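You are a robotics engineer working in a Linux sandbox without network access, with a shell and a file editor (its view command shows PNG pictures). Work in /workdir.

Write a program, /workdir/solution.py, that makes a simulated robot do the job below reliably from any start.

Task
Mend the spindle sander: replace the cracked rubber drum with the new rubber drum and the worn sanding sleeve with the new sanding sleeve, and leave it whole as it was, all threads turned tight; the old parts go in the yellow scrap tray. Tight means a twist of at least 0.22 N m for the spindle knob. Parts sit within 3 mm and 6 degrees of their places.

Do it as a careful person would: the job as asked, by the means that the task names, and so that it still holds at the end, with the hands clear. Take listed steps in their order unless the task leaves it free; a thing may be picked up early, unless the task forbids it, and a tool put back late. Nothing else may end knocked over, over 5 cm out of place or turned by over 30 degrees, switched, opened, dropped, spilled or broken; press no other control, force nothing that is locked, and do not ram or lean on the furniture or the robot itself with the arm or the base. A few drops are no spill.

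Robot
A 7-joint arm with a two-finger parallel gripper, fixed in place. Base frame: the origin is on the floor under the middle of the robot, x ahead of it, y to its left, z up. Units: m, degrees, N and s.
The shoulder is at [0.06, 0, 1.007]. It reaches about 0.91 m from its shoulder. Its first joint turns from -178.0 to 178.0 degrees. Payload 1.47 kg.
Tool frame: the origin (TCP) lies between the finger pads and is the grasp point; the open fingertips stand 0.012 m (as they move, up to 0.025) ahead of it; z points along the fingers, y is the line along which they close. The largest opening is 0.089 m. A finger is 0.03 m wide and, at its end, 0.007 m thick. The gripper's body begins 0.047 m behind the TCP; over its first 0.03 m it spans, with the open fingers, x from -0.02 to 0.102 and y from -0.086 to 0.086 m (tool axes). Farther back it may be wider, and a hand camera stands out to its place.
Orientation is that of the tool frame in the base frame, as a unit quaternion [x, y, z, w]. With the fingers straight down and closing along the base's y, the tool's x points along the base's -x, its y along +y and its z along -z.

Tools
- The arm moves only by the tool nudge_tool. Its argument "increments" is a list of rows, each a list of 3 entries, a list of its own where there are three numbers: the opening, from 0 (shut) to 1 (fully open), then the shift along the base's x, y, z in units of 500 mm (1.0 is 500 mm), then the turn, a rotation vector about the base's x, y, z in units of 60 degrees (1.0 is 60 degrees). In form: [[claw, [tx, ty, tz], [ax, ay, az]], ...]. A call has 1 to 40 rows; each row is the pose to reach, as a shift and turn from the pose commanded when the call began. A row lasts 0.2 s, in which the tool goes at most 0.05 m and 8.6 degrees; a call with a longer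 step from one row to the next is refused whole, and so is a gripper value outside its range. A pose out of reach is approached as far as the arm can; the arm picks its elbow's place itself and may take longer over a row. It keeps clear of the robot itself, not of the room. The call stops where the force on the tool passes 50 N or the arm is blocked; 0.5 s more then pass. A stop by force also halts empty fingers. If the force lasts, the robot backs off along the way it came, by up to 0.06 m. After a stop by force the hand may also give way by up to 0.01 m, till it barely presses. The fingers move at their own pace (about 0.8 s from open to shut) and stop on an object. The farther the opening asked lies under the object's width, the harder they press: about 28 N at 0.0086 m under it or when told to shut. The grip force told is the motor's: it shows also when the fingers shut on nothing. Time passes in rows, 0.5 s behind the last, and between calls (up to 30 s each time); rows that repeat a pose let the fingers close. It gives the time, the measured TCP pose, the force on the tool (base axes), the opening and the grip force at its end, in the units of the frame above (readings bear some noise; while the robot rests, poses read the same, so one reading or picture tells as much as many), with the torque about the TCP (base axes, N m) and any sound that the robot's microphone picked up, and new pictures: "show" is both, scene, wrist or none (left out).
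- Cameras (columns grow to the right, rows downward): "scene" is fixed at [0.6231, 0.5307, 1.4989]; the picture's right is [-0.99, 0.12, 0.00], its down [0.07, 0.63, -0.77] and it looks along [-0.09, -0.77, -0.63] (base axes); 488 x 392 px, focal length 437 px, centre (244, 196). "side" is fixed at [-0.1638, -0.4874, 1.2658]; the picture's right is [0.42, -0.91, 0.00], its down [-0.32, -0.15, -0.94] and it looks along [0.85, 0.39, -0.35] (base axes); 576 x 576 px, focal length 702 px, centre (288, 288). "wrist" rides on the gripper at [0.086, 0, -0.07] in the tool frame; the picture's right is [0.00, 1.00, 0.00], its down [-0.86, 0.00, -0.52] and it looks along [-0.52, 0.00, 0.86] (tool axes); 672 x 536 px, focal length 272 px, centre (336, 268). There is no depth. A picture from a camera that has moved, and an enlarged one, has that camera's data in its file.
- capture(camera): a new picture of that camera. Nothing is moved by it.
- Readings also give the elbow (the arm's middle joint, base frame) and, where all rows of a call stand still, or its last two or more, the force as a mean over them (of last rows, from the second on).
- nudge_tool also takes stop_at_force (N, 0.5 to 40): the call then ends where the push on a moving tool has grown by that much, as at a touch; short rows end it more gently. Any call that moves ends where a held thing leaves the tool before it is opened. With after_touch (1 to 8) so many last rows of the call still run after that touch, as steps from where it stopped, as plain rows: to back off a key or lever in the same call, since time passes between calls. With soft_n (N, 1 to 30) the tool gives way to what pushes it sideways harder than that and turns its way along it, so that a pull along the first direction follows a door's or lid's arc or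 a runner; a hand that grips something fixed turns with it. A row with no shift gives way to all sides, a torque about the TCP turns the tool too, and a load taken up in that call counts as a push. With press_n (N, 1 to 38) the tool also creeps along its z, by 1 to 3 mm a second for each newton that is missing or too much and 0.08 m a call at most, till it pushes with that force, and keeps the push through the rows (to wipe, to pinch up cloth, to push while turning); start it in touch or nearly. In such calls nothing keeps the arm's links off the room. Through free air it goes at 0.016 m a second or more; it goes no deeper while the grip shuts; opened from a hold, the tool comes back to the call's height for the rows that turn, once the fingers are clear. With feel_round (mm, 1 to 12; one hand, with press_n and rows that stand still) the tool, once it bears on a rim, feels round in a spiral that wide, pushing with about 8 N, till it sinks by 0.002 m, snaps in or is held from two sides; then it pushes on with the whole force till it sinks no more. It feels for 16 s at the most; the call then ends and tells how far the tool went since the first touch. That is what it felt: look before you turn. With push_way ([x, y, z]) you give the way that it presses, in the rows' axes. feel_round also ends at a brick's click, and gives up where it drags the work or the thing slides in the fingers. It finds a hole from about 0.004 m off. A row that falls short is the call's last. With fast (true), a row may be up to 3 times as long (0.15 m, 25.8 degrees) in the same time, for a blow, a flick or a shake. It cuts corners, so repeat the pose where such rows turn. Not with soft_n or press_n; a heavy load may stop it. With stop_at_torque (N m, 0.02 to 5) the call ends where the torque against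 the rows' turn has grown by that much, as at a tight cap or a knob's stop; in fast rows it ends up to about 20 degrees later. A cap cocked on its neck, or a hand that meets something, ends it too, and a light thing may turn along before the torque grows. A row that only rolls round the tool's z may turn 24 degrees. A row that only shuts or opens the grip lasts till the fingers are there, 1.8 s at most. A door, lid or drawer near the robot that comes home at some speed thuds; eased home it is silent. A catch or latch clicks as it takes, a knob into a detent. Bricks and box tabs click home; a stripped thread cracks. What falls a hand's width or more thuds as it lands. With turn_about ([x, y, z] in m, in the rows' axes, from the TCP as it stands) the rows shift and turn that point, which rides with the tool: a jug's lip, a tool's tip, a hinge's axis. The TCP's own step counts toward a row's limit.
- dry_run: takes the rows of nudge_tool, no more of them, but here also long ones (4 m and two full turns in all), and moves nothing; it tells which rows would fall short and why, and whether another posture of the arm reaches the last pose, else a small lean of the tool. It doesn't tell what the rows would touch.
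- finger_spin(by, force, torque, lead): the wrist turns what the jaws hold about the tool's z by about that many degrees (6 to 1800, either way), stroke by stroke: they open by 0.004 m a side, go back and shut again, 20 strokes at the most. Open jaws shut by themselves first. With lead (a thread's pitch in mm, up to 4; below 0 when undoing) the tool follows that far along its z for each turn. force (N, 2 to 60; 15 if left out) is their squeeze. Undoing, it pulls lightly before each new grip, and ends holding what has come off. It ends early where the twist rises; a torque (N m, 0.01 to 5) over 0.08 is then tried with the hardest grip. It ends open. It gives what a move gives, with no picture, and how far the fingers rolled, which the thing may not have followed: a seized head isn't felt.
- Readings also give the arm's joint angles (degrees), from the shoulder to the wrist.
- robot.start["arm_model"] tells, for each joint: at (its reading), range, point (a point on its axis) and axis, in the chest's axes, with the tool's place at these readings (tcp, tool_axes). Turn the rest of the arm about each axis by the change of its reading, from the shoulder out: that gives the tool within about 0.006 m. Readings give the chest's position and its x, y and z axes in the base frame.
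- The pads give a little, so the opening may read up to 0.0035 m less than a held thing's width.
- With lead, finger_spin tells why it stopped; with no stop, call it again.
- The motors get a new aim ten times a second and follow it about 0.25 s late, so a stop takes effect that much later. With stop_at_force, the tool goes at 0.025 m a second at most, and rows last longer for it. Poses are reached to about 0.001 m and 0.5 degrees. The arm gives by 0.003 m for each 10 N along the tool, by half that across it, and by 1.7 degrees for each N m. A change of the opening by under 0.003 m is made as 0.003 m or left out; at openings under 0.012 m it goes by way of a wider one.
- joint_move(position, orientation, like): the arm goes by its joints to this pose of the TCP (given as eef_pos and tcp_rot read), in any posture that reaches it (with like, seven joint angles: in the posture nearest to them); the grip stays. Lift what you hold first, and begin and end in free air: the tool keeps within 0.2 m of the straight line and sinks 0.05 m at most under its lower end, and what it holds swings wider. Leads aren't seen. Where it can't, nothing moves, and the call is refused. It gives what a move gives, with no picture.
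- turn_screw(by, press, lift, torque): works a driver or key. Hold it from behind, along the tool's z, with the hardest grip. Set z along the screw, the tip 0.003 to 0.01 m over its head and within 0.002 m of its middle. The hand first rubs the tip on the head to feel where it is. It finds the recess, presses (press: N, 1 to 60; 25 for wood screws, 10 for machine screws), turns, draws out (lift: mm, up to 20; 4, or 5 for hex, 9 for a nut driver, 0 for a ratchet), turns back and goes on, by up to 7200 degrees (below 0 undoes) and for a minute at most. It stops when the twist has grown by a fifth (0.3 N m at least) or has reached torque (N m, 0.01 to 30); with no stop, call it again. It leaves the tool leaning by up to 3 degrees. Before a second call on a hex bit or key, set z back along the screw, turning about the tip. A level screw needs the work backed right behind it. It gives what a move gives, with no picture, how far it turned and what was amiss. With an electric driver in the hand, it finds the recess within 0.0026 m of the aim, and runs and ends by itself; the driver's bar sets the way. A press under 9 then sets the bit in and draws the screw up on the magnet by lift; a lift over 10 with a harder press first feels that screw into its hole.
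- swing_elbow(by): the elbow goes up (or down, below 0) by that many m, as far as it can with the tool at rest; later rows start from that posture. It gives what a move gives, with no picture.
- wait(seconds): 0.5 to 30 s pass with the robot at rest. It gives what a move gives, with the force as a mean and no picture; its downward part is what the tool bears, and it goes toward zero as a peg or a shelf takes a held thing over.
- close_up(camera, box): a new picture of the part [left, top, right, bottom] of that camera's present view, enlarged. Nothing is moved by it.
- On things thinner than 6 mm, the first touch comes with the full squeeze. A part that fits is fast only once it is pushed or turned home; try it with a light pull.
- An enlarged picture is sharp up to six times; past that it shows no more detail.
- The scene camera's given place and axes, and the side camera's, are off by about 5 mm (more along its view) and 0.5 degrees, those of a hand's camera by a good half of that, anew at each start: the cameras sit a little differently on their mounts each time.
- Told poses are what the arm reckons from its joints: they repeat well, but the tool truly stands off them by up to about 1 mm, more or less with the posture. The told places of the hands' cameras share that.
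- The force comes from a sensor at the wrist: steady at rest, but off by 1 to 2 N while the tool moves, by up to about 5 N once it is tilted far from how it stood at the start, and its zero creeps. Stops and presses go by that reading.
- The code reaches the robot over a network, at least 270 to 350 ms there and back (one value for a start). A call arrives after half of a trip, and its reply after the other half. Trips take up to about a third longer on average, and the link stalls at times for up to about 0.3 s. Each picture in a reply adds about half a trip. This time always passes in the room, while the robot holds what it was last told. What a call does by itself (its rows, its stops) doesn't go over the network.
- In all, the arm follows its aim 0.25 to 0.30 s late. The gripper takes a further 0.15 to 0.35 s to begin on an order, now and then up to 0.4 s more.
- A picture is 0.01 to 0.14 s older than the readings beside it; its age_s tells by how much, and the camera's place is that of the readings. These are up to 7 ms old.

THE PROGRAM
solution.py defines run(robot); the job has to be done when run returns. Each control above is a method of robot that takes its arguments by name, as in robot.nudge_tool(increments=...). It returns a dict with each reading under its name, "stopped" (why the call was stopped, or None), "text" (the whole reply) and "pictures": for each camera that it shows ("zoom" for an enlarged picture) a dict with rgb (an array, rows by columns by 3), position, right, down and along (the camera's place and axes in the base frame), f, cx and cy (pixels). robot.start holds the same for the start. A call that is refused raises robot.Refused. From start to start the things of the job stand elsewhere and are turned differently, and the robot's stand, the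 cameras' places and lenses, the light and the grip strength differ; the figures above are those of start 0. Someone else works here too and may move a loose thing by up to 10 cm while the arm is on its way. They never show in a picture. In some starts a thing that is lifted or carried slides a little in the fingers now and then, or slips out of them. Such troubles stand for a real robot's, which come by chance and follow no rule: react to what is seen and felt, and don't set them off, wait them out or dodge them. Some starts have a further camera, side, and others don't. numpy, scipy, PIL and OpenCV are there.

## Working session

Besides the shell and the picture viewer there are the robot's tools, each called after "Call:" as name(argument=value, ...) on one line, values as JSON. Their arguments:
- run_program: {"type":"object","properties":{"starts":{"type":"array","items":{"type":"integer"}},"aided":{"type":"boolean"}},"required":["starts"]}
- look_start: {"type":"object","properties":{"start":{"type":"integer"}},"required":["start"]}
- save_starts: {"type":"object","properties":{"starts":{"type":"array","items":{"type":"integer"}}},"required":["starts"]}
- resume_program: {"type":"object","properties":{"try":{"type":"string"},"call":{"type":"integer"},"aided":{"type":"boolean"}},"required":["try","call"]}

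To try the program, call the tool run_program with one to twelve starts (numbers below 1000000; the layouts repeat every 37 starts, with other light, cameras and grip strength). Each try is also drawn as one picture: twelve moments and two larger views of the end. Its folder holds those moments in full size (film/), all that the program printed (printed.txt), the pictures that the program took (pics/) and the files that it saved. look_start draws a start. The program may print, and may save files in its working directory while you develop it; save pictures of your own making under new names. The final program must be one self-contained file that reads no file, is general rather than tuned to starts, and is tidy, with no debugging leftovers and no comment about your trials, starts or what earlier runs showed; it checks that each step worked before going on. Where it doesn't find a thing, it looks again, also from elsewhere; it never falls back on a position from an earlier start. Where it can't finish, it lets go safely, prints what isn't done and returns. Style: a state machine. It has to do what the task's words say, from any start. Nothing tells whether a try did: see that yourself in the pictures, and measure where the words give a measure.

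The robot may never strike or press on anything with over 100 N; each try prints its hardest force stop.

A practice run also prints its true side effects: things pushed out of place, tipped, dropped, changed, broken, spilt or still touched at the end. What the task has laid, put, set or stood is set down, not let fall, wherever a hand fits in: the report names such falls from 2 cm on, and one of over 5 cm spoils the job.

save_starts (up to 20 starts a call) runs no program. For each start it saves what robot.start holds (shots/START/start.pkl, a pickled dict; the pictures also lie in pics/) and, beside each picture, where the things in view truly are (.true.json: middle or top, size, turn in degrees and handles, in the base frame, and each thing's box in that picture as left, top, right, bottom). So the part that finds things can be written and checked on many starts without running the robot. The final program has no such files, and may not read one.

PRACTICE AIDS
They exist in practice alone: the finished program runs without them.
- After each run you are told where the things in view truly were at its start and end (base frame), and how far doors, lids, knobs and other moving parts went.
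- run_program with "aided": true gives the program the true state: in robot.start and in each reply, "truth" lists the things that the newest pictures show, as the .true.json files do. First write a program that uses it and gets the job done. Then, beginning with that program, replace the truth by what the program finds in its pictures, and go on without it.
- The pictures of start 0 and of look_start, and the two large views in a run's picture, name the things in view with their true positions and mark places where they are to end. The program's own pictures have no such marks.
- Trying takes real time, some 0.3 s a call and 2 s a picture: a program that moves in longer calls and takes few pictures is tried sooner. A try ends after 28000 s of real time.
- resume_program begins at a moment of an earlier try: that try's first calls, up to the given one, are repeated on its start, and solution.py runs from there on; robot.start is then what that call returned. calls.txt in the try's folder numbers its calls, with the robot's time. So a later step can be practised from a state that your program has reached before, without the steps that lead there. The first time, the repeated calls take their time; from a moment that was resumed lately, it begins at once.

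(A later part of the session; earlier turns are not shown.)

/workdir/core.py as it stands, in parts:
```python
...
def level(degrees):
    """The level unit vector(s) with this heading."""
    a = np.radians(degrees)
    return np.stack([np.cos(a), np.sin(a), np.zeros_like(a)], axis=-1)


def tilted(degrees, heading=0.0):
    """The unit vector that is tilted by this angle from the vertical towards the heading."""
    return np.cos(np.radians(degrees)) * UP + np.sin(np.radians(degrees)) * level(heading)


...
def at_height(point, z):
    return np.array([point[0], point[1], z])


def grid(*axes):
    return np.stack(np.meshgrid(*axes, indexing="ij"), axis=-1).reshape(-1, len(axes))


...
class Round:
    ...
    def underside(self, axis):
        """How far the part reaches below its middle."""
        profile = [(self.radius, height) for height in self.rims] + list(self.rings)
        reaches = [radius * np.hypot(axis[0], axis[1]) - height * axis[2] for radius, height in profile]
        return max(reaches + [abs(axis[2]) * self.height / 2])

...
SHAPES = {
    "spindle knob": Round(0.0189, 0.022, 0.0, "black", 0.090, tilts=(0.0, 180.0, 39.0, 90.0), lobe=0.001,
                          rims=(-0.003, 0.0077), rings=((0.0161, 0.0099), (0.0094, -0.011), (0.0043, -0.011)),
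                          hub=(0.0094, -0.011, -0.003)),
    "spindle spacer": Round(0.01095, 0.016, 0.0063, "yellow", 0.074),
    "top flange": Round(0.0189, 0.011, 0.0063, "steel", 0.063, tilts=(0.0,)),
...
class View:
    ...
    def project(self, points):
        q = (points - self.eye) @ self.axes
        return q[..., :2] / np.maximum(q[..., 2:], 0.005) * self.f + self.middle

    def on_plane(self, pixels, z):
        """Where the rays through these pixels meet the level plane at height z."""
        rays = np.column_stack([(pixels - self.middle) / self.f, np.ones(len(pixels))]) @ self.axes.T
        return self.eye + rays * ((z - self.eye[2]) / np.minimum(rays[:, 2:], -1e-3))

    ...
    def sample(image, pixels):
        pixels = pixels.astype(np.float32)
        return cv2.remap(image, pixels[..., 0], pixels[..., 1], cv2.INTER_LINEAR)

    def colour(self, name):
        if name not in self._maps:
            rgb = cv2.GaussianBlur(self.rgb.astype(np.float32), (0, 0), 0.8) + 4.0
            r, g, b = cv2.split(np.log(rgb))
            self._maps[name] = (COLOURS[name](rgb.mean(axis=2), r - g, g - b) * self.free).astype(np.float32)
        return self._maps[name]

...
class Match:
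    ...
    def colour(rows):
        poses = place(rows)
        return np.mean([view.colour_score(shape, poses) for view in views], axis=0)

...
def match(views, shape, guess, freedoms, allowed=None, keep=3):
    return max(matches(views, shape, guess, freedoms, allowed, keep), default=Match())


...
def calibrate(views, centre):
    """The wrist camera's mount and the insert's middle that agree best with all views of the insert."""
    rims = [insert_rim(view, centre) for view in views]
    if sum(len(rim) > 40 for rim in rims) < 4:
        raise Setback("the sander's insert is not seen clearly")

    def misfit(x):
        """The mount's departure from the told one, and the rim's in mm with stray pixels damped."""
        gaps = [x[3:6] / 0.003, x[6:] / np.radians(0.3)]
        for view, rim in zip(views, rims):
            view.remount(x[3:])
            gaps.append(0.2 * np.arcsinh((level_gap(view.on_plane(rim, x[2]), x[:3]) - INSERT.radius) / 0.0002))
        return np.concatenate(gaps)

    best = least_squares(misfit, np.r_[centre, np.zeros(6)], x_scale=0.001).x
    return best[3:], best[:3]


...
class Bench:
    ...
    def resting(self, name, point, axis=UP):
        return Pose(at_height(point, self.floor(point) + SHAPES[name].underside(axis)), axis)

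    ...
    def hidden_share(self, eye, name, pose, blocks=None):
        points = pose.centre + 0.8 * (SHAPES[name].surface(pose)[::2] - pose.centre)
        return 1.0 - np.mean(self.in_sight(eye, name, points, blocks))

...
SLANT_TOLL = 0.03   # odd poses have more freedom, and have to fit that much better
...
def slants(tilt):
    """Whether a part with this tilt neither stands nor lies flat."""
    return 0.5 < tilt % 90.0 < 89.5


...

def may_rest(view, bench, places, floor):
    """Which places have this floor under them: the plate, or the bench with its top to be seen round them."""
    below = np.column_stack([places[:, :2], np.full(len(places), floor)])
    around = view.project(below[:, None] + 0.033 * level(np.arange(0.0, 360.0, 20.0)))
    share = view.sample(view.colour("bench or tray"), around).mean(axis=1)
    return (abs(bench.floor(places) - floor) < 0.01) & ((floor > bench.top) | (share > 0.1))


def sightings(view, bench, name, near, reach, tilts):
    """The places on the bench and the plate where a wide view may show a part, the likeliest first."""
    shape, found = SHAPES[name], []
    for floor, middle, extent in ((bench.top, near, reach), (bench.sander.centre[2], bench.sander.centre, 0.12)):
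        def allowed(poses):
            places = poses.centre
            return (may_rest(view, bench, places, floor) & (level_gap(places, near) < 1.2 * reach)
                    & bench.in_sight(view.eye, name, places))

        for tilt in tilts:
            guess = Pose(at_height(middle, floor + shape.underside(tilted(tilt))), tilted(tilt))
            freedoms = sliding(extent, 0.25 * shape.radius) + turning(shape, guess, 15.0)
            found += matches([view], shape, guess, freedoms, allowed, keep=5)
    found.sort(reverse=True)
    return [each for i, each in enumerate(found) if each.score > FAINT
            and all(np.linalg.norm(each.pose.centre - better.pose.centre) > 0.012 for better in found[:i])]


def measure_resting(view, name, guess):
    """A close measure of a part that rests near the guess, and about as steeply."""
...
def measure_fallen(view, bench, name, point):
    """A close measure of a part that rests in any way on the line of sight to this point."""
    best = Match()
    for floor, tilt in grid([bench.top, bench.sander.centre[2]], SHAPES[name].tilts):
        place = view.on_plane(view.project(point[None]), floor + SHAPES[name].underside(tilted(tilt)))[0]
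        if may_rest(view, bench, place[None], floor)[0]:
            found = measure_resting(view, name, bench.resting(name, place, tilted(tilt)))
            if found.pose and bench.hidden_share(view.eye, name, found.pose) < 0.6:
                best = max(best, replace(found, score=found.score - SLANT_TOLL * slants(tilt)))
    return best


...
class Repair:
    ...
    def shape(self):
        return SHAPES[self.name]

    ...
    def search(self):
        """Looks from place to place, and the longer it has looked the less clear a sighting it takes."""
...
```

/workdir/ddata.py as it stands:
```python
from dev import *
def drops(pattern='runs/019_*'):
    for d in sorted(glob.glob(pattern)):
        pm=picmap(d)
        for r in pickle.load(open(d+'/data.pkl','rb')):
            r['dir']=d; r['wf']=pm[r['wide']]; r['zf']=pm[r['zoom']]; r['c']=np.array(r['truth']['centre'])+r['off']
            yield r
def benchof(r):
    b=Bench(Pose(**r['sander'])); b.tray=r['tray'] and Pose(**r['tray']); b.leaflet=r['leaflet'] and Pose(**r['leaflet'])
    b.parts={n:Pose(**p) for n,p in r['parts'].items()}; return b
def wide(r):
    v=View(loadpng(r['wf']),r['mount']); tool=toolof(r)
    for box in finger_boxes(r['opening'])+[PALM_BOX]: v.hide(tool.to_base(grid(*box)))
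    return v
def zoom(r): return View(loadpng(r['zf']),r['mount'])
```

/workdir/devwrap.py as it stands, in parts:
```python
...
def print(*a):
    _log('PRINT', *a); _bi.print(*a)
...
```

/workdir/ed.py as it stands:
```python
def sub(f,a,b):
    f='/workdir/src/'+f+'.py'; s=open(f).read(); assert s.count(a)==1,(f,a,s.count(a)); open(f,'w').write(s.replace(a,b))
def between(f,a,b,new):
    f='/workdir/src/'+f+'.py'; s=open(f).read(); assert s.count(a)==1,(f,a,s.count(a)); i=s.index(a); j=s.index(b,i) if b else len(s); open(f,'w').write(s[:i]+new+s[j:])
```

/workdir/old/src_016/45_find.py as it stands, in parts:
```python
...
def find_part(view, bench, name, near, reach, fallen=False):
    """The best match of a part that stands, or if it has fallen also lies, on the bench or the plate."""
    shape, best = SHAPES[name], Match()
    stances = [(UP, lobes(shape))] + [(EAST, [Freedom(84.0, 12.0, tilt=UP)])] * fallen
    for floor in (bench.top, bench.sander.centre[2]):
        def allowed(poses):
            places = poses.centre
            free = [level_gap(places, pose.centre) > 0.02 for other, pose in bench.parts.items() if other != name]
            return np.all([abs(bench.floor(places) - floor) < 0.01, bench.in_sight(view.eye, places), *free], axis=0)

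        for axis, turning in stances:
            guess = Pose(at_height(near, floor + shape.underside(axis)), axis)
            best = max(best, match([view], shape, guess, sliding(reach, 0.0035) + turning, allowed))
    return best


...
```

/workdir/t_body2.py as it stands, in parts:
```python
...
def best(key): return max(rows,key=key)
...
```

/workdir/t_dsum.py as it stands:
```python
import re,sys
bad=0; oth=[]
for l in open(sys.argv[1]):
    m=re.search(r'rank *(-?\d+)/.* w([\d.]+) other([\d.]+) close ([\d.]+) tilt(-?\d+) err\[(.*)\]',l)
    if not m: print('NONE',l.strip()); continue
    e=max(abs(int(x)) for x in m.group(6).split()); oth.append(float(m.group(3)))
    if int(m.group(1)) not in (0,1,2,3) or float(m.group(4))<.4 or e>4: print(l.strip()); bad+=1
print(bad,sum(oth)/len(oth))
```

Call:
run_program(starts=[112,113,114,115,116,117,118,119,120,121,122,123], aided=true)

```text
start 112: the program ran to its end; ended at 2158 s after 905 calls; force stops 0; side effects: ss drum on the floor; picture: runs/023_start112/film.png
truly, at the start (base frame, m): new rubber drum middle [0.276, -0.36, 0.77], turned 118.0 degrees; new sanding sleeve middle [0.511, -0.596, 0.77], turned -87.0 degrees; top flange middle [0.484, -0.4, 0.892], turned -135.0 degrees; spindle spacer middle [0.484, -0.4, 0.906], turned -135.0 degrees; spindle knob middle [0.484, -0.4, 0.925], turned -135.0 degrees; worn sanding sleeve middle [0.484, -0.4, 0.857], turned -135.0 degrees; yellow scrap tray top [0.551, -0.227, 0.744], turned -112.0 degrees
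truly, at the end (base frame, m): new rubber drum middle [0.208, -0.296, 0.015], turned 159.0 degrees; new sanding sleeve middle [0.511, -0.596, 0.77], turned -87.0 degrees; top flange middle [0.476, -0.481, 0.829], turned -141.0 degrees; spindle spacer middle [0.403, -0.408, 0.832], turned -142.0 degrees; spindle knob middle [0.498, -0.316, 0.835], turned -103.0 degrees; cracked rubber drum middle [0.519, -0.214, 0.774], turned -117.0 degrees; worn sanding sleeve middle [0.582, -0.24, 0.774], turned -123.0 degrees; yellow scrap tray top [0.551, -0.227, 0.744], turned -112.0 degrees; scrap tray middle [0.551, -0.227, 0.755], turned -112.0 degrees
The spindle knob is set aside.
The spindle spacer is set aside.
The top flange is set aside.
The worn sanding sleeve is put in the scrap tray.
The cracked rubber drum is put in the scrap tray.
PLACE, new rubber drum: it slipped out of the fingers
PICK, new rubber drum: it is not where it was thought to be
PICK, new rubber drum: it is not where it was thought to be
PICK, new rubber drum: it is not where it was thought to be
PICK, new rubber drum: it is not where it was thought to be
PICK, new rubber drum: it is not where it was thought to be
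PICK, new rubber drum: it is not where it was thought to be
PICK, new rubber drum: it is not where it was thought to be
PICK, new rubber drum: it is not where it was thought to be
PICK, new rubber drum: it is not where it was thought to be
PICK, new rubber drum: it is not between the fingers
PICK, new rubber drum: it is not where it was thought to be
PICK, new rubber drum: it is not where it was thought to be
Not done: the new rubber drum is not fitted on the spindle.
Not done: the new sanding sleeve is not fitted on the spindle.
Not done: the top flange is not fitted on the spindle.
Not done: the spindle spacer is not fitted on the spindle.
Not done: the spindle knob is not fitted on the spindle.

start 113: the program ran to its end; ended at 826 s after 280 calls; force stops 0; side effects: none; picture: runs/023_start113/film.png
truly, at the start (base frame, m): new rubber drum middle [0.504, -0.427, 0.77], turned -27.0 degrees; new sanding sleeve middle [0.359, -0.291, 0.77], turned -82.0 degrees; top flange middle [0.59, -0.294, 0.892], turned -135.0 degrees; spindle spacer middle [0.59, -0.294, 0.906], turned -135.0 degrees; spindle knob middle [0.59, -0.294, 0.925], turned -135.0 degrees; worn sanding sleeve middle [0.59, -0.294, 0.857], turned -135.0 degrees; yellow scrap tray top [0.722, -0.118, 0.744], turned -126.0 degrees
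truly, at the end (base frame, m): new rubber drum middle [0.59, -0.294, 0.857], turned -13.0 degrees; new sanding sleeve middle [0.59, -0.293, 0.857], turned -67.0 degrees; top flange middle [0.59, -0.294, 0.892], turned -136.0 degrees; spindle spacer middle [0.59, -0.294, 0.906], turned -121.0 degrees; spindle knob middle [0.59, -0.294, 0.925], turned -127.0 degrees; cracked rubber drum middle [0.738, -0.153, 0.774], turned -119.0 degrees; worn sanding sleeve middle [0.696, -0.094, 0.774], turned -115.0 degrees; yellow scrap tray top [0.722, -0.118, 0.744], turned -126.0 degrees
The spindle knob is set aside.
The spindle spacer is set aside.
The top flange is set aside.
The worn sanding sleeve is put in the scrap tray.
The cracked rubber drum is put in the scrap tray.
The new rubber drum is fitted on the spindle.
The new sanding sleeve is fitted on the spindle.
The top flange is fitted on the spindle.
The spindle spacer is fitted on the spindle.
The spindle knob is fitted on the spindle.

start 114: the program ran to its end; ended at 837 s after 308 calls; force stops 0; side effects: none; picture: runs/023_start114/film.png
truly, at the start (base frame, m): new rubber drum middle [0.249, -0.331, 0.77], turned -37.0 degrees; new sanding sleeve middle [0.378, -0.465, 0.77], turned 43.0 degrees; top flange middle [0.449, -0.294, 0.892], turned -135.0 degrees; spindle spacer middle [0.449, -0.294, 0.906], turned -135.0 degrees; spindle knob middle [0.449, -0.294, 0.925], turned -135.0 degrees; worn sanding sleeve middle [0.449, -0.294, 0.857], turned -135.0 degrees; yellow scrap tray top [0.563, -0.088, 0.744], turned -114.0 degrees
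truly, at the end (base frame, m): new rubber drum middle [0.448, -0.294, 0.857], turned -16.0 degrees; new sanding sleeve middle [0.449, -0.294, 0.857], turned 63.0 degrees; top flange middle [0.449, -0.294, 0.892], turned -141.0 degrees; spindle spacer middle [0.449, -0.294, 0.906], turned -135.0 degrees; spindle knob middle [0.449, -0.294, 0.925], turned -133.0 degrees; cracked rubber drum middle [0.532, -0.073, 0.774], turned -107.0 degrees; worn sanding sleeve middle [0.595, -0.1, 0.774], turned -109.0 degrees; yellow scrap tray top [0.563, -0.088, 0.744], turned -114.0 degrees; sander leaflet middle [0.667, -0.351, 0.873], turned -137.0 degrees; scrap tray middle [0.563, -0.088, 0.755], turned -114.0 degrees
The spindle knob is set aside.
The spindle spacer is set aside.
The top flange is set aside.
The worn sanding sleeve is put in the scrap tray.
The cracked rubber drum is put in the scrap tray.
The new rubber drum is fitted on the spindle.
The new sanding sleeve is fitted on the spindle.
LIFT, top flange: it slipped out of the fingers
The top flange is fitted on the spindle.
The spindle spacer is fitted on the spindle.
The spindle knob is fitted on the spindle.

start 115: the program ran to its end; ended at 842 s after 312 calls; force stops 0; side effects: none; picture: runs/023_start115/film.png
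truly, at the start (base frame, m): new rubber drum middle [0.298, -0.361, 0.77], turned -117.0 degrees; new sanding sleeve middle [0.422, -0.505, 0.77], turned 126.0 degrees; top flange middle [0.449, -0.294, 0.892], turned -135.0 degrees; spindle spacer middle [0.449, -0.294, 0.906], turned -135.0 degrees; spindle knob middle [0.449, -0.294, 0.925], turned -135.0 degrees; worn sanding sleeve middle [0.449, -0.294, 0.857], turned -135.0 degrees; yellow scrap tray top [0.572, -0.091, 0.744], turned -111.0 degrees; scrap tray middle [0.572, -0.091, 0.755], turned -111.0 degrees
truly, at the end (base frame, m): new rubber drum middle [0.449, -0.294, 0.857], turned -99.0 degrees; new sanding sleeve middle [0.45, -0.294, 0.857], turned 130.0 degrees; top flange middle [0.449, -0.294, 0.892], turned -136.0 degrees; spindle spacer middle [0.449, -0.294, 0.906], turned -136.0 degrees; spindle knob middle [0.449, -0.294, 0.925], turned -137.0 degrees; cracked rubber drum middle [0.541, -0.077, 0.774], turned -107.0 degrees; worn sanding sleeve middle [0.605, -0.102, 0.774], turned -109.0 degrees; yellow scrap tray top [0.572, -0.091, 0.744], turned -111.0 degrees; sander leaflet middle [0.668, -0.36, 0.873], turned -133.0 degrees
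The spindle knob is set aside.
The spindle spacer is set aside.
The top flange is set aside.
The worn sanding sleeve is put in the scrap tray.
The cracked rubber drum is put in the scrap tray.
The new rubber drum is fitted on the spindle.
The new sanding sleeve is fitted on the spindle.
The top flange is fitted on the spindle.
The spindle spacer is fitted on the spindle.
The spindle knob is fitted on the spindle.

start 116: the program ran to its end; ended at 846 s after 284 calls; force stops 0; side effects: none; picture: runs/023_start116/film.png
truly, at the start (base frame, m): new rubber drum middle [0.431, -0.385, 0.77], turned -103.0 degrees; new sanding sleeve middle [0.379, -0.207, 0.77], turned -31.0 degrees; top flange middle [0.555, -0.258, 0.892], turned -135.0 degrees; spindle spacer middle [0.555, -0.258, 0.906], turned -135.0 degrees; spindle knob middle [0.555, -0.258, 0.925], turned -135.0 degrees; worn sanding sleeve middle [0.555, -0.258, 0.857], turned -135.0 degrees; yellow scrap tray top [0.635, -0.078, 0.744], turned -107.0 degrees
truly, at the end (base frame, m): new rubber drum middle [0.555, -0.259, 0.857], turned -83.0 degrees; new sanding sleeve middle [0.555, -0.259, 0.857], turned -25.0 degrees; top flange middle [0.555, -0.258, 0.892], turned -75.0 degrees; spindle spacer middle [0.555, -0.258, 0.906], turned -135.0 degrees; spindle knob middle [0.555, -0.258, 0.925], turned 175.0 degrees; cracked rubber drum middle [0.602, -0.067, 0.774], turned -115.0 degrees; worn sanding sleeve middle [0.666, -0.087, 0.774], turned -115.0 degrees; yellow scrap tray top [0.635, -0.078, 0.744], turned -107.0 degrees
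The spindle knob is set aside.
The spindle spacer is set aside.
The top flange is set aside.
The worn sanding sleeve is put in the scrap tray.
The cracked rubber drum is put in the scrap tray.
The new rubber drum is fitted on the spindle.
The new sanding sleeve is fitted on the spindle.
PICK, top flange: it is not where it was thought to be
The top flange is fitted on the spindle.
The spindle spacer is fitted on the spindle.
The spindle knob is fitted on the spindle.

start 117: the program ran to its end; ended at 818 s after 277 calls; force stops 0; side effects: none; picture: runs/023_start117/film.png
truly, at the start (base frame, m): new rubber drum middle [0.547, -0.154, 0.77], turned 163.0 degrees; new sanding sleeve middle [0.698, -0.182, 0.77], turned 23.0 degrees; top flange middle [0.675, 0.06, 0.892], turned -90.0 degrees; spindle spacer middle [0.675, 0.06, 0.906], turned -90.0 degrees; spindle knob middle [0.675, 0.06, 0.925], turned -90.0 degrees; worn sanding sleeve middle [0.675, 0.06, 0.857], turned -90.0 degrees; yellow scrap tray top [0.633, 0.29, 0.744], turned -105.0 degrees
truly, at the end (base frame, m): new rubber drum middle [0.675, 0.061, 0.857], turned -174.0 degrees; new sanding sleeve middle [0.675, 0.061, 0.857], turned 45.0 degrees; top flange middle [0.675, 0.061, 0.892], turned -90.0 degrees; spindle spacer middle [0.675, 0.06, 0.906], turned -90.0 degrees; spindle knob middle [0.675, 0.06, 0.925], turned -94.0 degrees; cracked rubber drum middle [0.6, 0.297, 0.774], turned -66.0 degrees; worn sanding sleeve middle [0.666, 0.28, 0.774], turned -71.0 degrees; yellow scrap tray top [0.633, 0.29, 0.744], turned -105.0 degrees
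The spindle knob is set aside.
The spindle spacer is set aside.
The top flange is set aside.
The worn sanding sleeve is put in the scrap tray.
The cracked rubber drum is put in the scrap tray.
The new rubber drum has slid in the fingers.
The new rubber drum is fitted on the spindle.
The new sanding sleeve is fitted on the spindle.
The top flange is fitted on the spindle.
The spindle spacer is fitted on the spindle.
The spindle knob is fitted on the spindle.

start 118: the program ran to its end; ended at 860 s after 299 calls; force stops 0; side effects: none; picture: runs/023_start118/film.png
truly, at the start (base frame, m): new rubber drum middle [0.356, -0.348, 0.77], turned -36.0 degrees; new sanding sleeve middle [0.411, -0.389, 0.77], turned -139.0 degrees; top flange middle [0.484, -0.258, 0.892], turned -135.0 degrees; spindle spacer middle [0.484, -0.258, 0.906], turned -135.0 degrees; spindle knob middle [0.484, -0.258, 0.925], turned -135.0 degrees; worn sanding sleeve middle [0.484, -0.258, 0.857], turned -135.0 degrees; yellow scrap tray top [0.603, -0.092, 0.744], turned -130.0 degrees; scrap tray middle [0.603, -0.092, 0.755], turned -130.0 degrees
truly, at the end (base frame, m): new rubber drum middle [0.485, -0.258, 0.857], turned -33.0 degrees; new sanding sleeve middle [0.485, -0.259, 0.857], turned -166.0 degrees; top flange middle [0.484, -0.258, 0.892], turned -136.0 degrees; spindle spacer middle [0.485, -0.258, 0.906], turned -136.0 degrees; spindle knob middle [0.484, -0.258, 0.925], turned -129.0 degrees; cracked rubber drum middle [0.575, -0.07, 0.774], turned -97.0 degrees; worn sanding sleeve middle [0.631, -0.111, 0.774], turned -114.0 degrees; yellow scrap tray top [0.603, -0.092, 0.744], turned -130.0 degrees; sander leaflet middle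 [0.69, -0.343, 0.873], turned -135.0 degrees; scrap tray middle [0.603, -0.092, 0.755], turned -130.0 degrees
The spindle knob is set aside.
The spindle spacer is set aside.
The top flange is set aside.
The worn sanding sleeve is put in the scrap tray.
The cracked rubber drum is put in the scrap tray.
The new rubber drum is fitted on the spindle.
The new sanding sleeve is fitted on the spindle.
The top flange is fitted on the spindle.
The spindle spacer is fitted on the spindle.
The spindle knob is fitted on the spindle.

start 119: the program ran to its end; ended at 792 s after 260 calls; force stops 0; side effects: none; picture: runs/023_start119/film.png
truly, at the start (base frame, m): new rubber drum middle [0.505, -0.481, 0.77], turned 58.0 degrees; new sanding sleeve middle [0.424, -0.459, 0.77], turned -43.0 degrees; top flange middle [0.59, -0.293, 0.892], turned -135.0 degrees; spindle spacer middle [0.59, -0.293, 0.906], turned -135.0 degrees; spindle knob middle [0.59, -0.293, 0.925], turned -135.0 degrees; worn sanding sleeve middle [0.59, -0.293, 0.857], turned -135.0 degrees; yellow scrap tray top [0.714, -0.096, 0.744], turned -140.0 degrees
truly, at the end (base frame, m): new rubber drum middle [0.591, -0.294, 0.857], turned 77.0 degrees; new sanding sleeve middle [0.591, -0.294, 0.857], turned -20.0 degrees; top flange middle [0.591, -0.294, 0.892], turned -137.0 degrees; spindle spacer middle [0.59, -0.293, 0.906], turned -137.0 degrees; spindle knob middle [0.59, -0.293, 0.925], turned -129.0 degrees; cracked rubber drum middle [0.691, -0.07, 0.774], turned -112.0 degrees; worn sanding sleeve middle [0.734, -0.122, 0.774], turned -116.0 degrees; yellow scrap tray top [0.714, -0.096, 0.744], turned -140.0 degrees
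The spindle knob is set aside.
The spindle spacer is set aside.
The top flange is set aside.
The worn sanding sleeve is put in the scrap tray.
The cracked rubber drum is put in the scrap tray.
The new rubber drum is fitted on the spindle.
The new sanding sleeve is fitted on the spindle.
The top flange is fitted on the spindle.
The spindle spacer is fitted on the spindle.
The spindle knob is fitted on the spindle.

start 120: the program ran to its end; ended at 811 s after 290 calls; force stops 0; side effects: none; picture: runs/023_start120/film.png
truly, at the start (base frame, m): new rubber drum middle [0.34, -0.321, 0.77], turned 90.0 degrees; new sanding sleeve middle [0.347, -0.56, 0.77], turned -82.0 degrees; top flange middle [0.484, -0.4, 0.892], turned -135.0 degrees; spindle spacer middle [0.484, -0.4, 0.906], turned -135.0 degrees; spindle knob middle [0.484, -0.4, 0.925], turned -135.0 degrees; worn sanding sleeve middle [0.484, -0.4, 0.857], turned -135.0 degrees; yellow scrap tray top [0.55, -0.217, 0.744], turned -107.0 degrees
truly, at the end (base frame, m): new rubber drum middle [0.485, -0.4, 0.857], turned 95.0 degrees; new sanding sleeve middle [0.484, -0.4, 0.857], turned -62.0 degrees; top flange middle [0.485, -0.4, 0.892], turned -135.0 degrees; spindle spacer middle [0.484, -0.4, 0.906], turned -135.0 degrees; spindle knob middle [0.484, -0.4, 0.925], turned -146.0 degrees; cracked rubber drum middle [0.518, -0.206, 0.774], turned -116.0 degrees; worn sanding sleeve middle [0.582, -0.228, 0.774], turned -114.0 degrees; yellow scrap tray top [0.55, -0.217, 0.744], turned -107.0 degrees; scrap tray middle [0.55, -0.217, 0.755], turned -107.0 degrees
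The spindle knob is set aside.
The spindle spacer is set aside.
The top flange is set aside.
The worn sanding sleeve has slid in the fingers.
The worn sanding sleeve is put in the scrap tray.
The cracked rubber drum is put in the scrap tray.
The new rubber drum is fitted on the spindle.
PICK, new sanding sleeve: it is not where it was thought to be
The new sanding sleeve is fitted on the spindle.
The top flange is fitted on the spindle.
The spindle spacer has slid in the fingers.
The spindle spacer is fitted on the spindle.
The spindle knob is fitted on the spindle.

start 121: the program ran to its end; ended at 837 s after 288 calls; force stops 0; side effects: none; picture: runs/023_start121/film.png
truly, at the start (base frame, m): new rubber drum middle [0.437, -0.383, 0.77], turned 87.0 degrees; new sanding sleeve middle [0.429, -0.301, 0.77], turned 115.0 degrees; top flange middle [0.59, -0.294, 0.892], turned -135.0 degrees; spindle spacer middle [0.59, -0.294, 0.906], turned -135.0 degrees; spindle knob middle [0.59, -0.294, 0.925], turned -135.0 degrees; worn sanding sleeve middle [0.59, -0.294, 0.857], turned -135.0 degrees; yellow scrap tray top [0.742, -0.107, 0.744], turned -115.0 degrees
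truly, at the end (base frame, m): new rubber drum middle [0.59, -0.293, 0.857], turned 165.0 degrees; new sanding sleeve middle [0.59, -0.293, 0.857], turned 125.0 degrees; top flange middle [0.59, -0.293, 0.892], turned -150.0 degrees; spindle spacer middle [0.59, -0.294, 0.906], turned -136.0 degrees; spindle knob middle [0.59, -0.294, 0.925], turned -125.0 degrees; cracked rubber drum middle [0.749, -0.087, 0.774], turned -173.0 degrees; worn sanding sleeve middle [0.71, -0.092, 0.774], turned -114.0 degrees; yellow scrap tray top [0.742, -0.107, 0.744], turned -115.0 degrees
The spindle knob is set aside.
The spindle spacer is set aside.
The top flange is set aside.
The worn sanding sleeve is put in the scrap tray.
The cracked rubber drum is put in the scrap tray.
The new rubber drum is fitted on the spindle.
The new sanding sleeve is fitted on the spindle.
The top flange is fitted on the spindle.
The spindle spacer is fitted on the spindle.
The spindle knob is fitted on the spindle.

start 122: the program ran to its end; ended at 857 s after 300 calls; force stops 0; side effects: none; picture: runs/023_start122/film.png
truly, at the start (base frame, m): new rubber drum middle [0.464, -0.345, 0.77], turned 166.0 degrees; new sanding sleeve middle [0.555, -0.392, 0.77], turned 26.0 degrees; top flange middle [0.626, -0.258, 0.892], turned -135.0 degrees; spindle spacer middle [0.626, -0.258, 0.906], turned -135.0 degrees; spindle knob middle [0.626, -0.258, 0.925], turned -135.0 degrees; worn sanding sleeve middle [0.626, -0.258, 0.857], turned -135.0 degrees; yellow scrap tray top [0.77, -0.081, 0.744], turned -135.0 degrees
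truly, at the end (base frame, m): new rubber drum middle [0.626, -0.258, 0.857], turned 153.0 degrees; new sanding sleeve middle [0.626, -0.258, 0.857], turned 42.0 degrees; top flange middle [0.626, -0.258, 0.892], turned -134.0 degrees; spindle spacer middle [0.626, -0.258, 0.906], turned -120.0 degrees; spindle knob middle [0.626, -0.258, 0.925], turned 175.0 degrees; cracked rubber drum middle [0.755, -0.096, 0.774], turned 96.0 degrees; worn sanding sleeve middle [0.747, -0.054, 0.774], turned -115.0 degrees; yellow scrap tray top [0.77, -0.081, 0.744], turned -135.0 degrees
The spindle knob has slid in the fingers.
The spindle knob is set aside.
The spindle spacer is set aside.
The top flange has slid in the fingers.
The top flange is set aside.
The worn sanding sleeve is put in the scrap tray.
The cracked rubber drum has slid in the fingers.
The cracked rubber drum is put in the scrap tray.
The new rubber drum is fitted on the spindle.
PICK, new sanding sleeve: it is not where it was thought to be
The new sanding sleeve is fitted on the spindle.
The top flange is fitted on the spindle.
The spindle spacer is fitted on the spindle.
The spindle knob is fitted on the spindle.

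start 123: the program ran to its end; ended at 883 s after 310 calls; force stops 0; side effects: none; picture: runs/023_start123/film.png
truly, at the start (base frame, m): new rubber drum middle [0.546, -0.503, 0.77], turned -88.0 degrees; new sanding sleeve middle [0.437, -0.41, 0.77], turned 147.0 degrees; top flange middle [0.59, -0.223, 0.892], turned -135.0 degrees; spindle spacer middle [0.59, -0.223, 0.906], turned -135.0 degrees; spindle knob middle [0.59, -0.223, 0.925], turned -135.0 degrees; worn sanding sleeve middle [0.59, -0.223, 0.857], turned -135.0 degrees; yellow scrap tray top [0.75, -0.026, 0.744], turned -124.0 degrees
truly, at the end (base frame, m): new rubber drum middle [0.591, -0.223, 0.857], turned -74.0 degrees; new sanding sleeve middle [0.591, -0.223, 0.857], turned 170.0 degrees; top flange middle [0.591, -0.222, 0.892], turned -131.0 degrees; spindle spacer middle [0.591, -0.222, 0.906], turned -133.0 degrees; spindle knob middle [0.59, -0.223, 0.925], turned 118.0 degrees; cracked rubber drum middle [0.738, -0.043, 0.774], turned -99.0 degrees; worn sanding sleeve middle [0.721, -0.007, 0.774], turned -113.0 degrees; yellow scrap tray top [0.75, -0.026, 0.744], turned -124.0 degrees
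The spindle knob has slid in the fingers.
The spindle knob has slid in the fingers.
The spindle knob is set aside.
The spindle spacer is set aside.
The top flange is set aside.
The worn sanding sleeve is put in the scrap tray.
The cracked rubber drum is put in the scrap tray.
The new rubber drum is fitted on the spindle.
The new sanding sleeve is fitted on the spindle.
The top flange is fitted on the spindle.
The spindle spacer is fitted on the spindle.
The spindle knob is fitted on the spindle.
```

```bash
cd /workdir && cat > fl.py <<'E'
# fl.py DIR : montage of the best close-ups that ended each search
import sys,re,cv2,numpy as np
d=sys.argv[1]; best=None; ims=[]; st=''
for l in open(d+'/log.txt'):
    if l.startswith('== '):
        if st=='SEARCH' and best and l.split()[1]=='PICK': ims.append(best)
        st=l.split()[1]; name=' '.join(l.split()[2:-4]); best=None
    m=re.match(r'\s+M(\d+) v\S+ measure_\w+ (.*) s([\d.]+) c',l)
    if m and st=='SEARCH' and m.group(2)==name and (not best or float(m.group(3))>best[0]): best=(float(m.group(3)),int(m.group(1)))
print(ims); T=[cv2.resize(cv2.imread(f'{d}/m{k:03d}.jpg'),(268,214)) for _,k in ims[:8]]
T+=[T[0]*0]*(-len(T)%4); cv2.imwrite('v/a.jpg',np.vstack([np.hstack(T[i:i+4]) for i in range(0,len(T),4)]))
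E
python3 fl.py runs/023_start112; grep -B4 -A1 "slipped" runs/023_start112/log.txt | cut -c1-150; for s in 116 120 122; do grep MOVED runs/023_start$s/log.txt | head -2; done
```

```text
[(0.36, 100), (0.36, 205), (0.43, 331), (0.44, 384), (0.44, 474), (0.43, 547), (0.43, 666), (0.44, 755), (0.32, 914), (0.42, 1078), (0.43, 1088), (0.43, 1215)]
== PLACE new rubber drum t=478.6 next call 178
   PLAN set_down cost0.00 at[ 0.484 -0.399  0.857] tilt0 roll-90 lean0 0.0s
#178 482.6 nudge_ 7  p[0.2752, -0.3593, 1.0025] h31 l0.1 F[-0.2, 0.6, -0.5] Tz-0.01 op0.0299 g12.3 j[-43, -11, -15, 123, -3, 68, -87]  
#179 484.6 nudge_ 11  p[0.3828, -0.3807, 1.0024] h39 l0.2 F[-0.5, 0.4, 0.1] Tz0.0 op0.0255 g0.0 j[-38, 5, -12, 106, 1, 70, -89] STOP stopped in row 6:
PRINT PLACE, new rubber drum: it slipped out of the fingers
== RECOVER new rubber drum t=484.6 next call 180
   MOVED top flange [0.547, -0.341, 0.829] -> [0.544, -0.337, 0.83] 0
   MOVED top flange [0.544, -0.337, 0.83] -> [0.512, -0.295, 0.829] 0
   MOVED new sanding sleeve [0.347, -0.56, 0.77] -> [0.324, -0.505, 0.77] 0
   MOVED new sanding sleeve [0.324, -0.505, 0.77] -> [0.323, -0.501, 0.77] 0
   MOVED new sanding sleeve [0.555, -0.392, 0.77] -> [0.507, -0.401, 0.77] 0
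   MOVED new sanding sleeve [0.507, -0.401, 0.77] -> [0.485, -0.406, 0.77] 0
```

View /workdir/v/a.jpg

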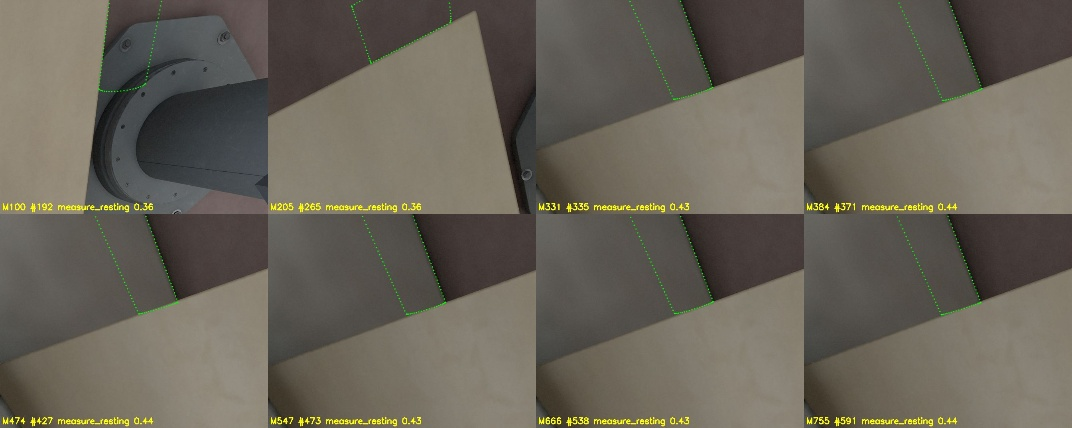

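```bash
cd /workdir && python3 - <<'E'
from ed import *
between('45_find','def may_rest(','def sightings(','''def may_rest(view, bench, shape, places, floor):
    """Which places have this floor under them: the plate, or the bench with its top seen on opposite sides."""
    below = np.column_stack([places[:, :2], np.full(len(places), floor)])
    around = view.project(below[:, None] + (shape.radius + 0.011) * level(np.arange(0.0, 360.0, 15.0)))
    flanked = np.minimum(*np.hsplit(view.sample(view.colour("bench or tray"), around), 2)).max(axis=1) > 0.5
    return (abs(bench.floor(places) - floor) < 0.01) & (flanked | (floor > bench.top))


''')
sub('45_find','may_rest(view, bench, places, floor) &','may_rest(view, bench, shape, places, floor) &')
between('45_find','    best = Match()\n    for floor, tilt','    return best','''    shape, best = SHAPES[name], Match()
    for floor, tilt in grid([bench.top, bench.sander.centre[2]], shape.tilts):
        place = view.on_plane(view.project(point[None]), floor + shape.underside(tilted(tilt)))[0]
        if abs(bench.floor(place) - floor) < 0.01:
            found = measure_resting(view, name, bench.resting(name, place, tilted(tilt)))
            if (found.pose and may_rest(view, bench, shape, found.pose.centre[None], floor)[0]
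                    and bench.hidden_share(view.eye, name, found.pose) < 0.6):
                best = max(best, replace(found, score=found.score - SLANT_TOLL * slants(tilt)))
''')
E
export OMP_NUM_THREADS=1; python3 t_drop.py | cut -c1-130 > v/drop4.txt; python3 t_dsum.py v/drop4.txt
```

```text
cracked rubb 16 #155 tt 90 rank 0/15 w0.43 other0.38 close 0.38 tilt90 err[0 0 0] 3+2s
cracked rubb 22 #160 tt102 rank 5/16 w0.25 other0.40 close 0.40 tilt73 err[ 1 -2 -2] 5+3s
cracked rubb 22 #164 tt102 rank 0/14 w0.44 other0.35 close 0.37 tilt90 err[-1  2 -5] 5+3s
NONE cracked rubb 25 #156 tt 90 rank-1/18 w0.00 other0.67 close 0.00 tilt-1 err 3+0s
cracked rubb 25 #160 tt 90 rank 1/10 w0.28 other0.31 close 0.35 tilt79 err[1 1 6] 2+2s
new rubber d 24 #192 tt 90 rank 0/ 4 w0.44 other0.26 close 0.15 tilt0 err[14  3 15] 1+2s
spindle knob 16 # 52 tt180 rank-1/ 4 w0.00 other0.20 close 0.07 tilt90 err[-27  38  92] 1+2s
spindle knob 26 # 52 tt 39 rank 0/ 2 w0.36 other0.19 close 0.39 tilt39 err[0 0 0] 0+3s
spindle knob 26 # 56 tt 39 rank 0/ 2 w0.37 other0.17 close 0.37 tilt39 err[0 0 0] 0+3s
worn sanding 13 #159 tt141 rank 0/15 w0.42 other0.36 close 0.38 tilt90 err[-11   4 -33] 2+2s
worn sanding 13 #163 tt141 rank 1/ 9 w0.35 other0.39 close 0.32 tilt90 err[ 13  -9 -33] 3+2s
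worn sanding 15 #136 tt  0 rank-1/11 w0.00 other0.34 close 0.49 tilt0 err[ 0 -1 -1] 3+4s
NONE worn sanding 19 #168 tt 90 rank-1/11 w0.00 other0.38 close 0.00 tilt-1 err 3+0s
11 0.2828723404255319
```

```bash
cd /workdir && OMP_NUM_THREADS=1 python3 - <<'E'
from ddata import *
r=[r for r in drops('runs/019_start24') if r['zoom']==192][0]
z=zoom(r); im=(255*(z.rgb/255.)**.6).astype(np.uint8).copy(); px=z.project(at_height(r['c'],.74)+.0268*level(np.arange(0,360,15.)))
for x,y in px: cv2.circle(im,(int(x),int(y)),4,(0,255,0),-1)
cv2.imwrite('v/a.jpg',cv2.resize(np.hstack([im[...,::-1],cv2.cvtColor((z.colour('bench or tray')*255).astype(np.uint8),8)]),None,fx=.5,fy=.5))
E
```

```text
(no output)
```

View /workdir/v/a.jpg

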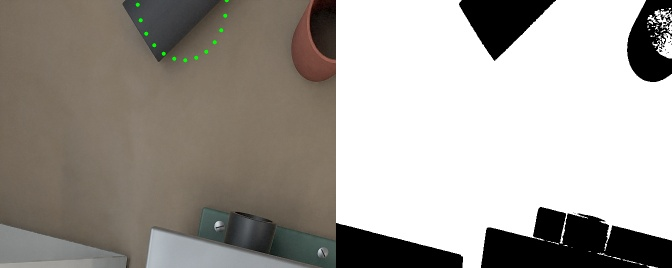

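```bash
cd /workdir && sed -n 1,200p x_drop.py | cut -c1-190 | head -50
```

```text
_DROP.update(chance=1.0, most=99)
_mv = Arm.move
Arm.move = lambda s, goal, step=0.035: _mv(s, goal, min(step, 0.02) if s.holding else step)
_DATA = []
def _search(self):
    b, name, arm = self.bench, self.name, self.arm
    at = self.last_seen; self.robot.wait(seconds=4.0)
    _G.truth.pop(name, None)
    for c in self.robot.start['pictures']:
        if c != 'wrist' and name not in _G.truth: _G.robot.n = 0; _truth(_G.robot._r.capture(camera=c)); _G.n += 1; _log(f'#{_G.n} capture')
    t = _G.truth.get(name)
    side = np.copysign(90.0, -arm.roll(arm.pose))
    for k, point in enumerate([at] + ([np.array(t['centre'])] if t and t['centre'][2] > 0.7 else [])):
        v = self.look_down_on(point, side * (1 - 2 * k)); t = _G.truth.get(name)
        if t and t['centre'][2] > 0.7:
            z = self.look_at(Pose(np.array(t['centre']) + _G.off), 0.025)
            _DATA.append(dict(name=name, wide=v.call, zoom=z.call, truth=t, off=_G.off, mount=arm.mount, tool=(arm.pose.position, arm.pose.turn.as_quat()), opening=arm.reply['opening'], poin
                              sander=vars(b.sander), tray=b.tray and vars(b.tray), leaflet=b.leaflet and vars(b.leaflet), parts={n: vars(p) for n, p in b.parts.items()}, all=dict(_G.truth)))
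    uv = lambda p: [round(float((np.array(p) - b.sander.centre) @ level(b.sander.spin + a)), 3) for a in (0, 90)]
    _log('   REST', name, 'from', uv(at), 'to', t and (uv(t['centre']), t['centre'][2], 'tilt', t['tilt'], 'yaw', round(wrap(t['yaw'] - b.sander.spin)), 'size', t['size'], 'tray' if b.in_tra
    _pk.dump(_DATA, open('data.pkl', 'wb'))
    if t and level_gap(np.array(t['centre']), b.sander.centre) < 0.006 and self.goal is not Goal.SPINDLE:
        b.parts[name] = b.seat(name); return State.PICK
    if t and t['centre'][2] > 0.7: b.parts[name] = Pose(np.array(t['centre']))
    self.steps.pop(0); self.setbacks = 0; self.last_seen = None
    return State.PICK if len(self.steps) > 3 else State.RETREAT
Repair.search = _search
Repair.update_neighbours = lambda s, v: None
def _main(rep, state):
    _G.robot = rep.robot; rep.run(state)
```

```bash
cd /workdir && cat > t_dh.py <<'E'
# release height against distance travelled, for injected drops
import glob,re,numpy as np,pickle
from core import SHAPES
R=[]
for d in sorted(glob.glob('runs/019_*')):
    L=open(d+'/log.txt').read().split('\n'); z=None
    for i,l in enumerate(L):
        if 'INJECT' in l:
            m=re.search(r'p\[([-\d.]+), ([-\d.]+), ([-\d.]+)\]',L[i+1]); z=float(m.group(3))
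        m=re.match(r"\s+REST (.*) from \[([-\d.]+), ([-\d.]+)\] to (?:None|\(\[([-\d.]+), ([-\d.]+)\], ([\d.]+), 'tilt', (\d+))",l)
        if m and z:
            n=m.group(1); u,v=float(m.group(2)),float(m.group(3)); sh=SHAPES[n]
            plate=abs(u)<.09 and abs(v)<.08; h=z-.0245-sh.grip_height-(.824 if plate else .74)
            dist=np.hypot(float(m.group(4))-u,float(m.group(5))-v) if m.group(4) and float(m.group(6))>.7 else 9
            R.append((n,plate,np.hypot(u,v)<.012,h,dist,int(m.group(7) or -1),float(m.group(6) or 0))); z=None
for plate in (True,False):
    print('plate' if plate else 'bench')
    for r in sorted((r for r in R if r[1]==plate and not r[2]),key=lambda r:r[3]): print(f'  {r[0].split()[-1][:4]}{"*" if "new" in r[0] else ""} h{100*r[3]:.0f} d{100*r[4]:.0f} t{r[5]}{"v" if plate and r[6]<.82 else ""}',end=';')
    print()
E
python3 t_dh.py
```

```text
Traceback (most recent call last):
  File "/workdir/t_dh.py", line 9, in <module>
    m=re.search(r'p\[([-\d.]+), ([-\d.]+), ([-\d.]+)\]',L[i+1]); z=float(m.group(3))
                                                                         ^^^^^^^
AttributeError: 'NoneType' object has no attribute 'group'
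```

```bash
cd /workdir && sed -i "s/L\[i+1\]); z=float(m.group(3))/' '.join(L[i+1:i+4])); z=m and float(m.group(3))/" t_dh.py && python3 t_dh.py
```

```text
plate
  knob h1 d0 t0;  knob h1 d7 t180;  flan h2 d1 t0;  knob h2 d1 t0;  knob h2 d0 t0;  spac h3 d0 t0;  spac h3 d0 t0;  knob h3 d10 t180;  knob h5 d16 t180v;  spac h5 d5 t0;  knob h5 d900 t39v;  slee* h12 d7 t90;  knob h12 d3 t0;  spac h12 d1 t0;  knob h12 d900 t180v;  spac h12 d5 t90;  drum h12 d12 t90v;  knob h12 d900 t90v;  flan h12 d3 t0;  slee h12 d15 t90v;  slee h12 d5 t141v;  spac h12 d2 t0;  flan h12 d4 t0;  spac h12 d4 t0;  slee* h12 d6 t90v;  flan h12 d0 t0;  spac h12 d2 t0;  drum h12 d17 t90v;  flan h12 d3 t0;  slee h12 d1 t90;  flan h12 d2 t180;  flan h12 d6 t180;  drum h12 d4 t91;  flan h12 d0 t0;  drum h12 d5 t90v;  knob h12 d14 t180v;  spac h12 d3 t90;  drum* h12 d15 t90v;  flan h12 d3 t0;  spac h12 d8 t90;  drum* h12 d20 t90v;  spac h12 d1 t0;  flan h12 d1 t0;  flan h12 d3 t180;  spac h12 d0 t0;  slee* h12 d8 t90v;  flan h12 d1 t0;  knob h12 d6 t39v;
bench
  slee h12 d2 t0;  slee* h13 d0 t0;  drum* h15 d0 t0;  slee* h16 d0 t0;  drum* h18 d15 t90;  slee* h18 d10 t90;  slee* h18 d5 t90;  drum* h20 d26 t90;  drum h20 d7 t90;  slee h20 d7 t90;  drum* h20 d0 t0;  slee* h20 d0 t0;  drum* h20 d18 t90;  slee h20 d5 t0;  slee h20 d2 t64;  drum h20 d15 t90;  slee* h20 d0 t0;  slee h20 d3 t90;  drum h20 d16 t102;  slee* h20 d0 t0;  drum* h20 d5 t0;  drum h20 d6 t90;  drum h20 d900 t90;  slee h20 d6 t114;  slee h20 d7 t120;  drum h20 d1 t0;  drum* h20 d0 t0;  slee* h20 d11 t90;  drum* h20 d5 t90;  drum h20 d10 t90;  slee h20 d0 t0;
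```

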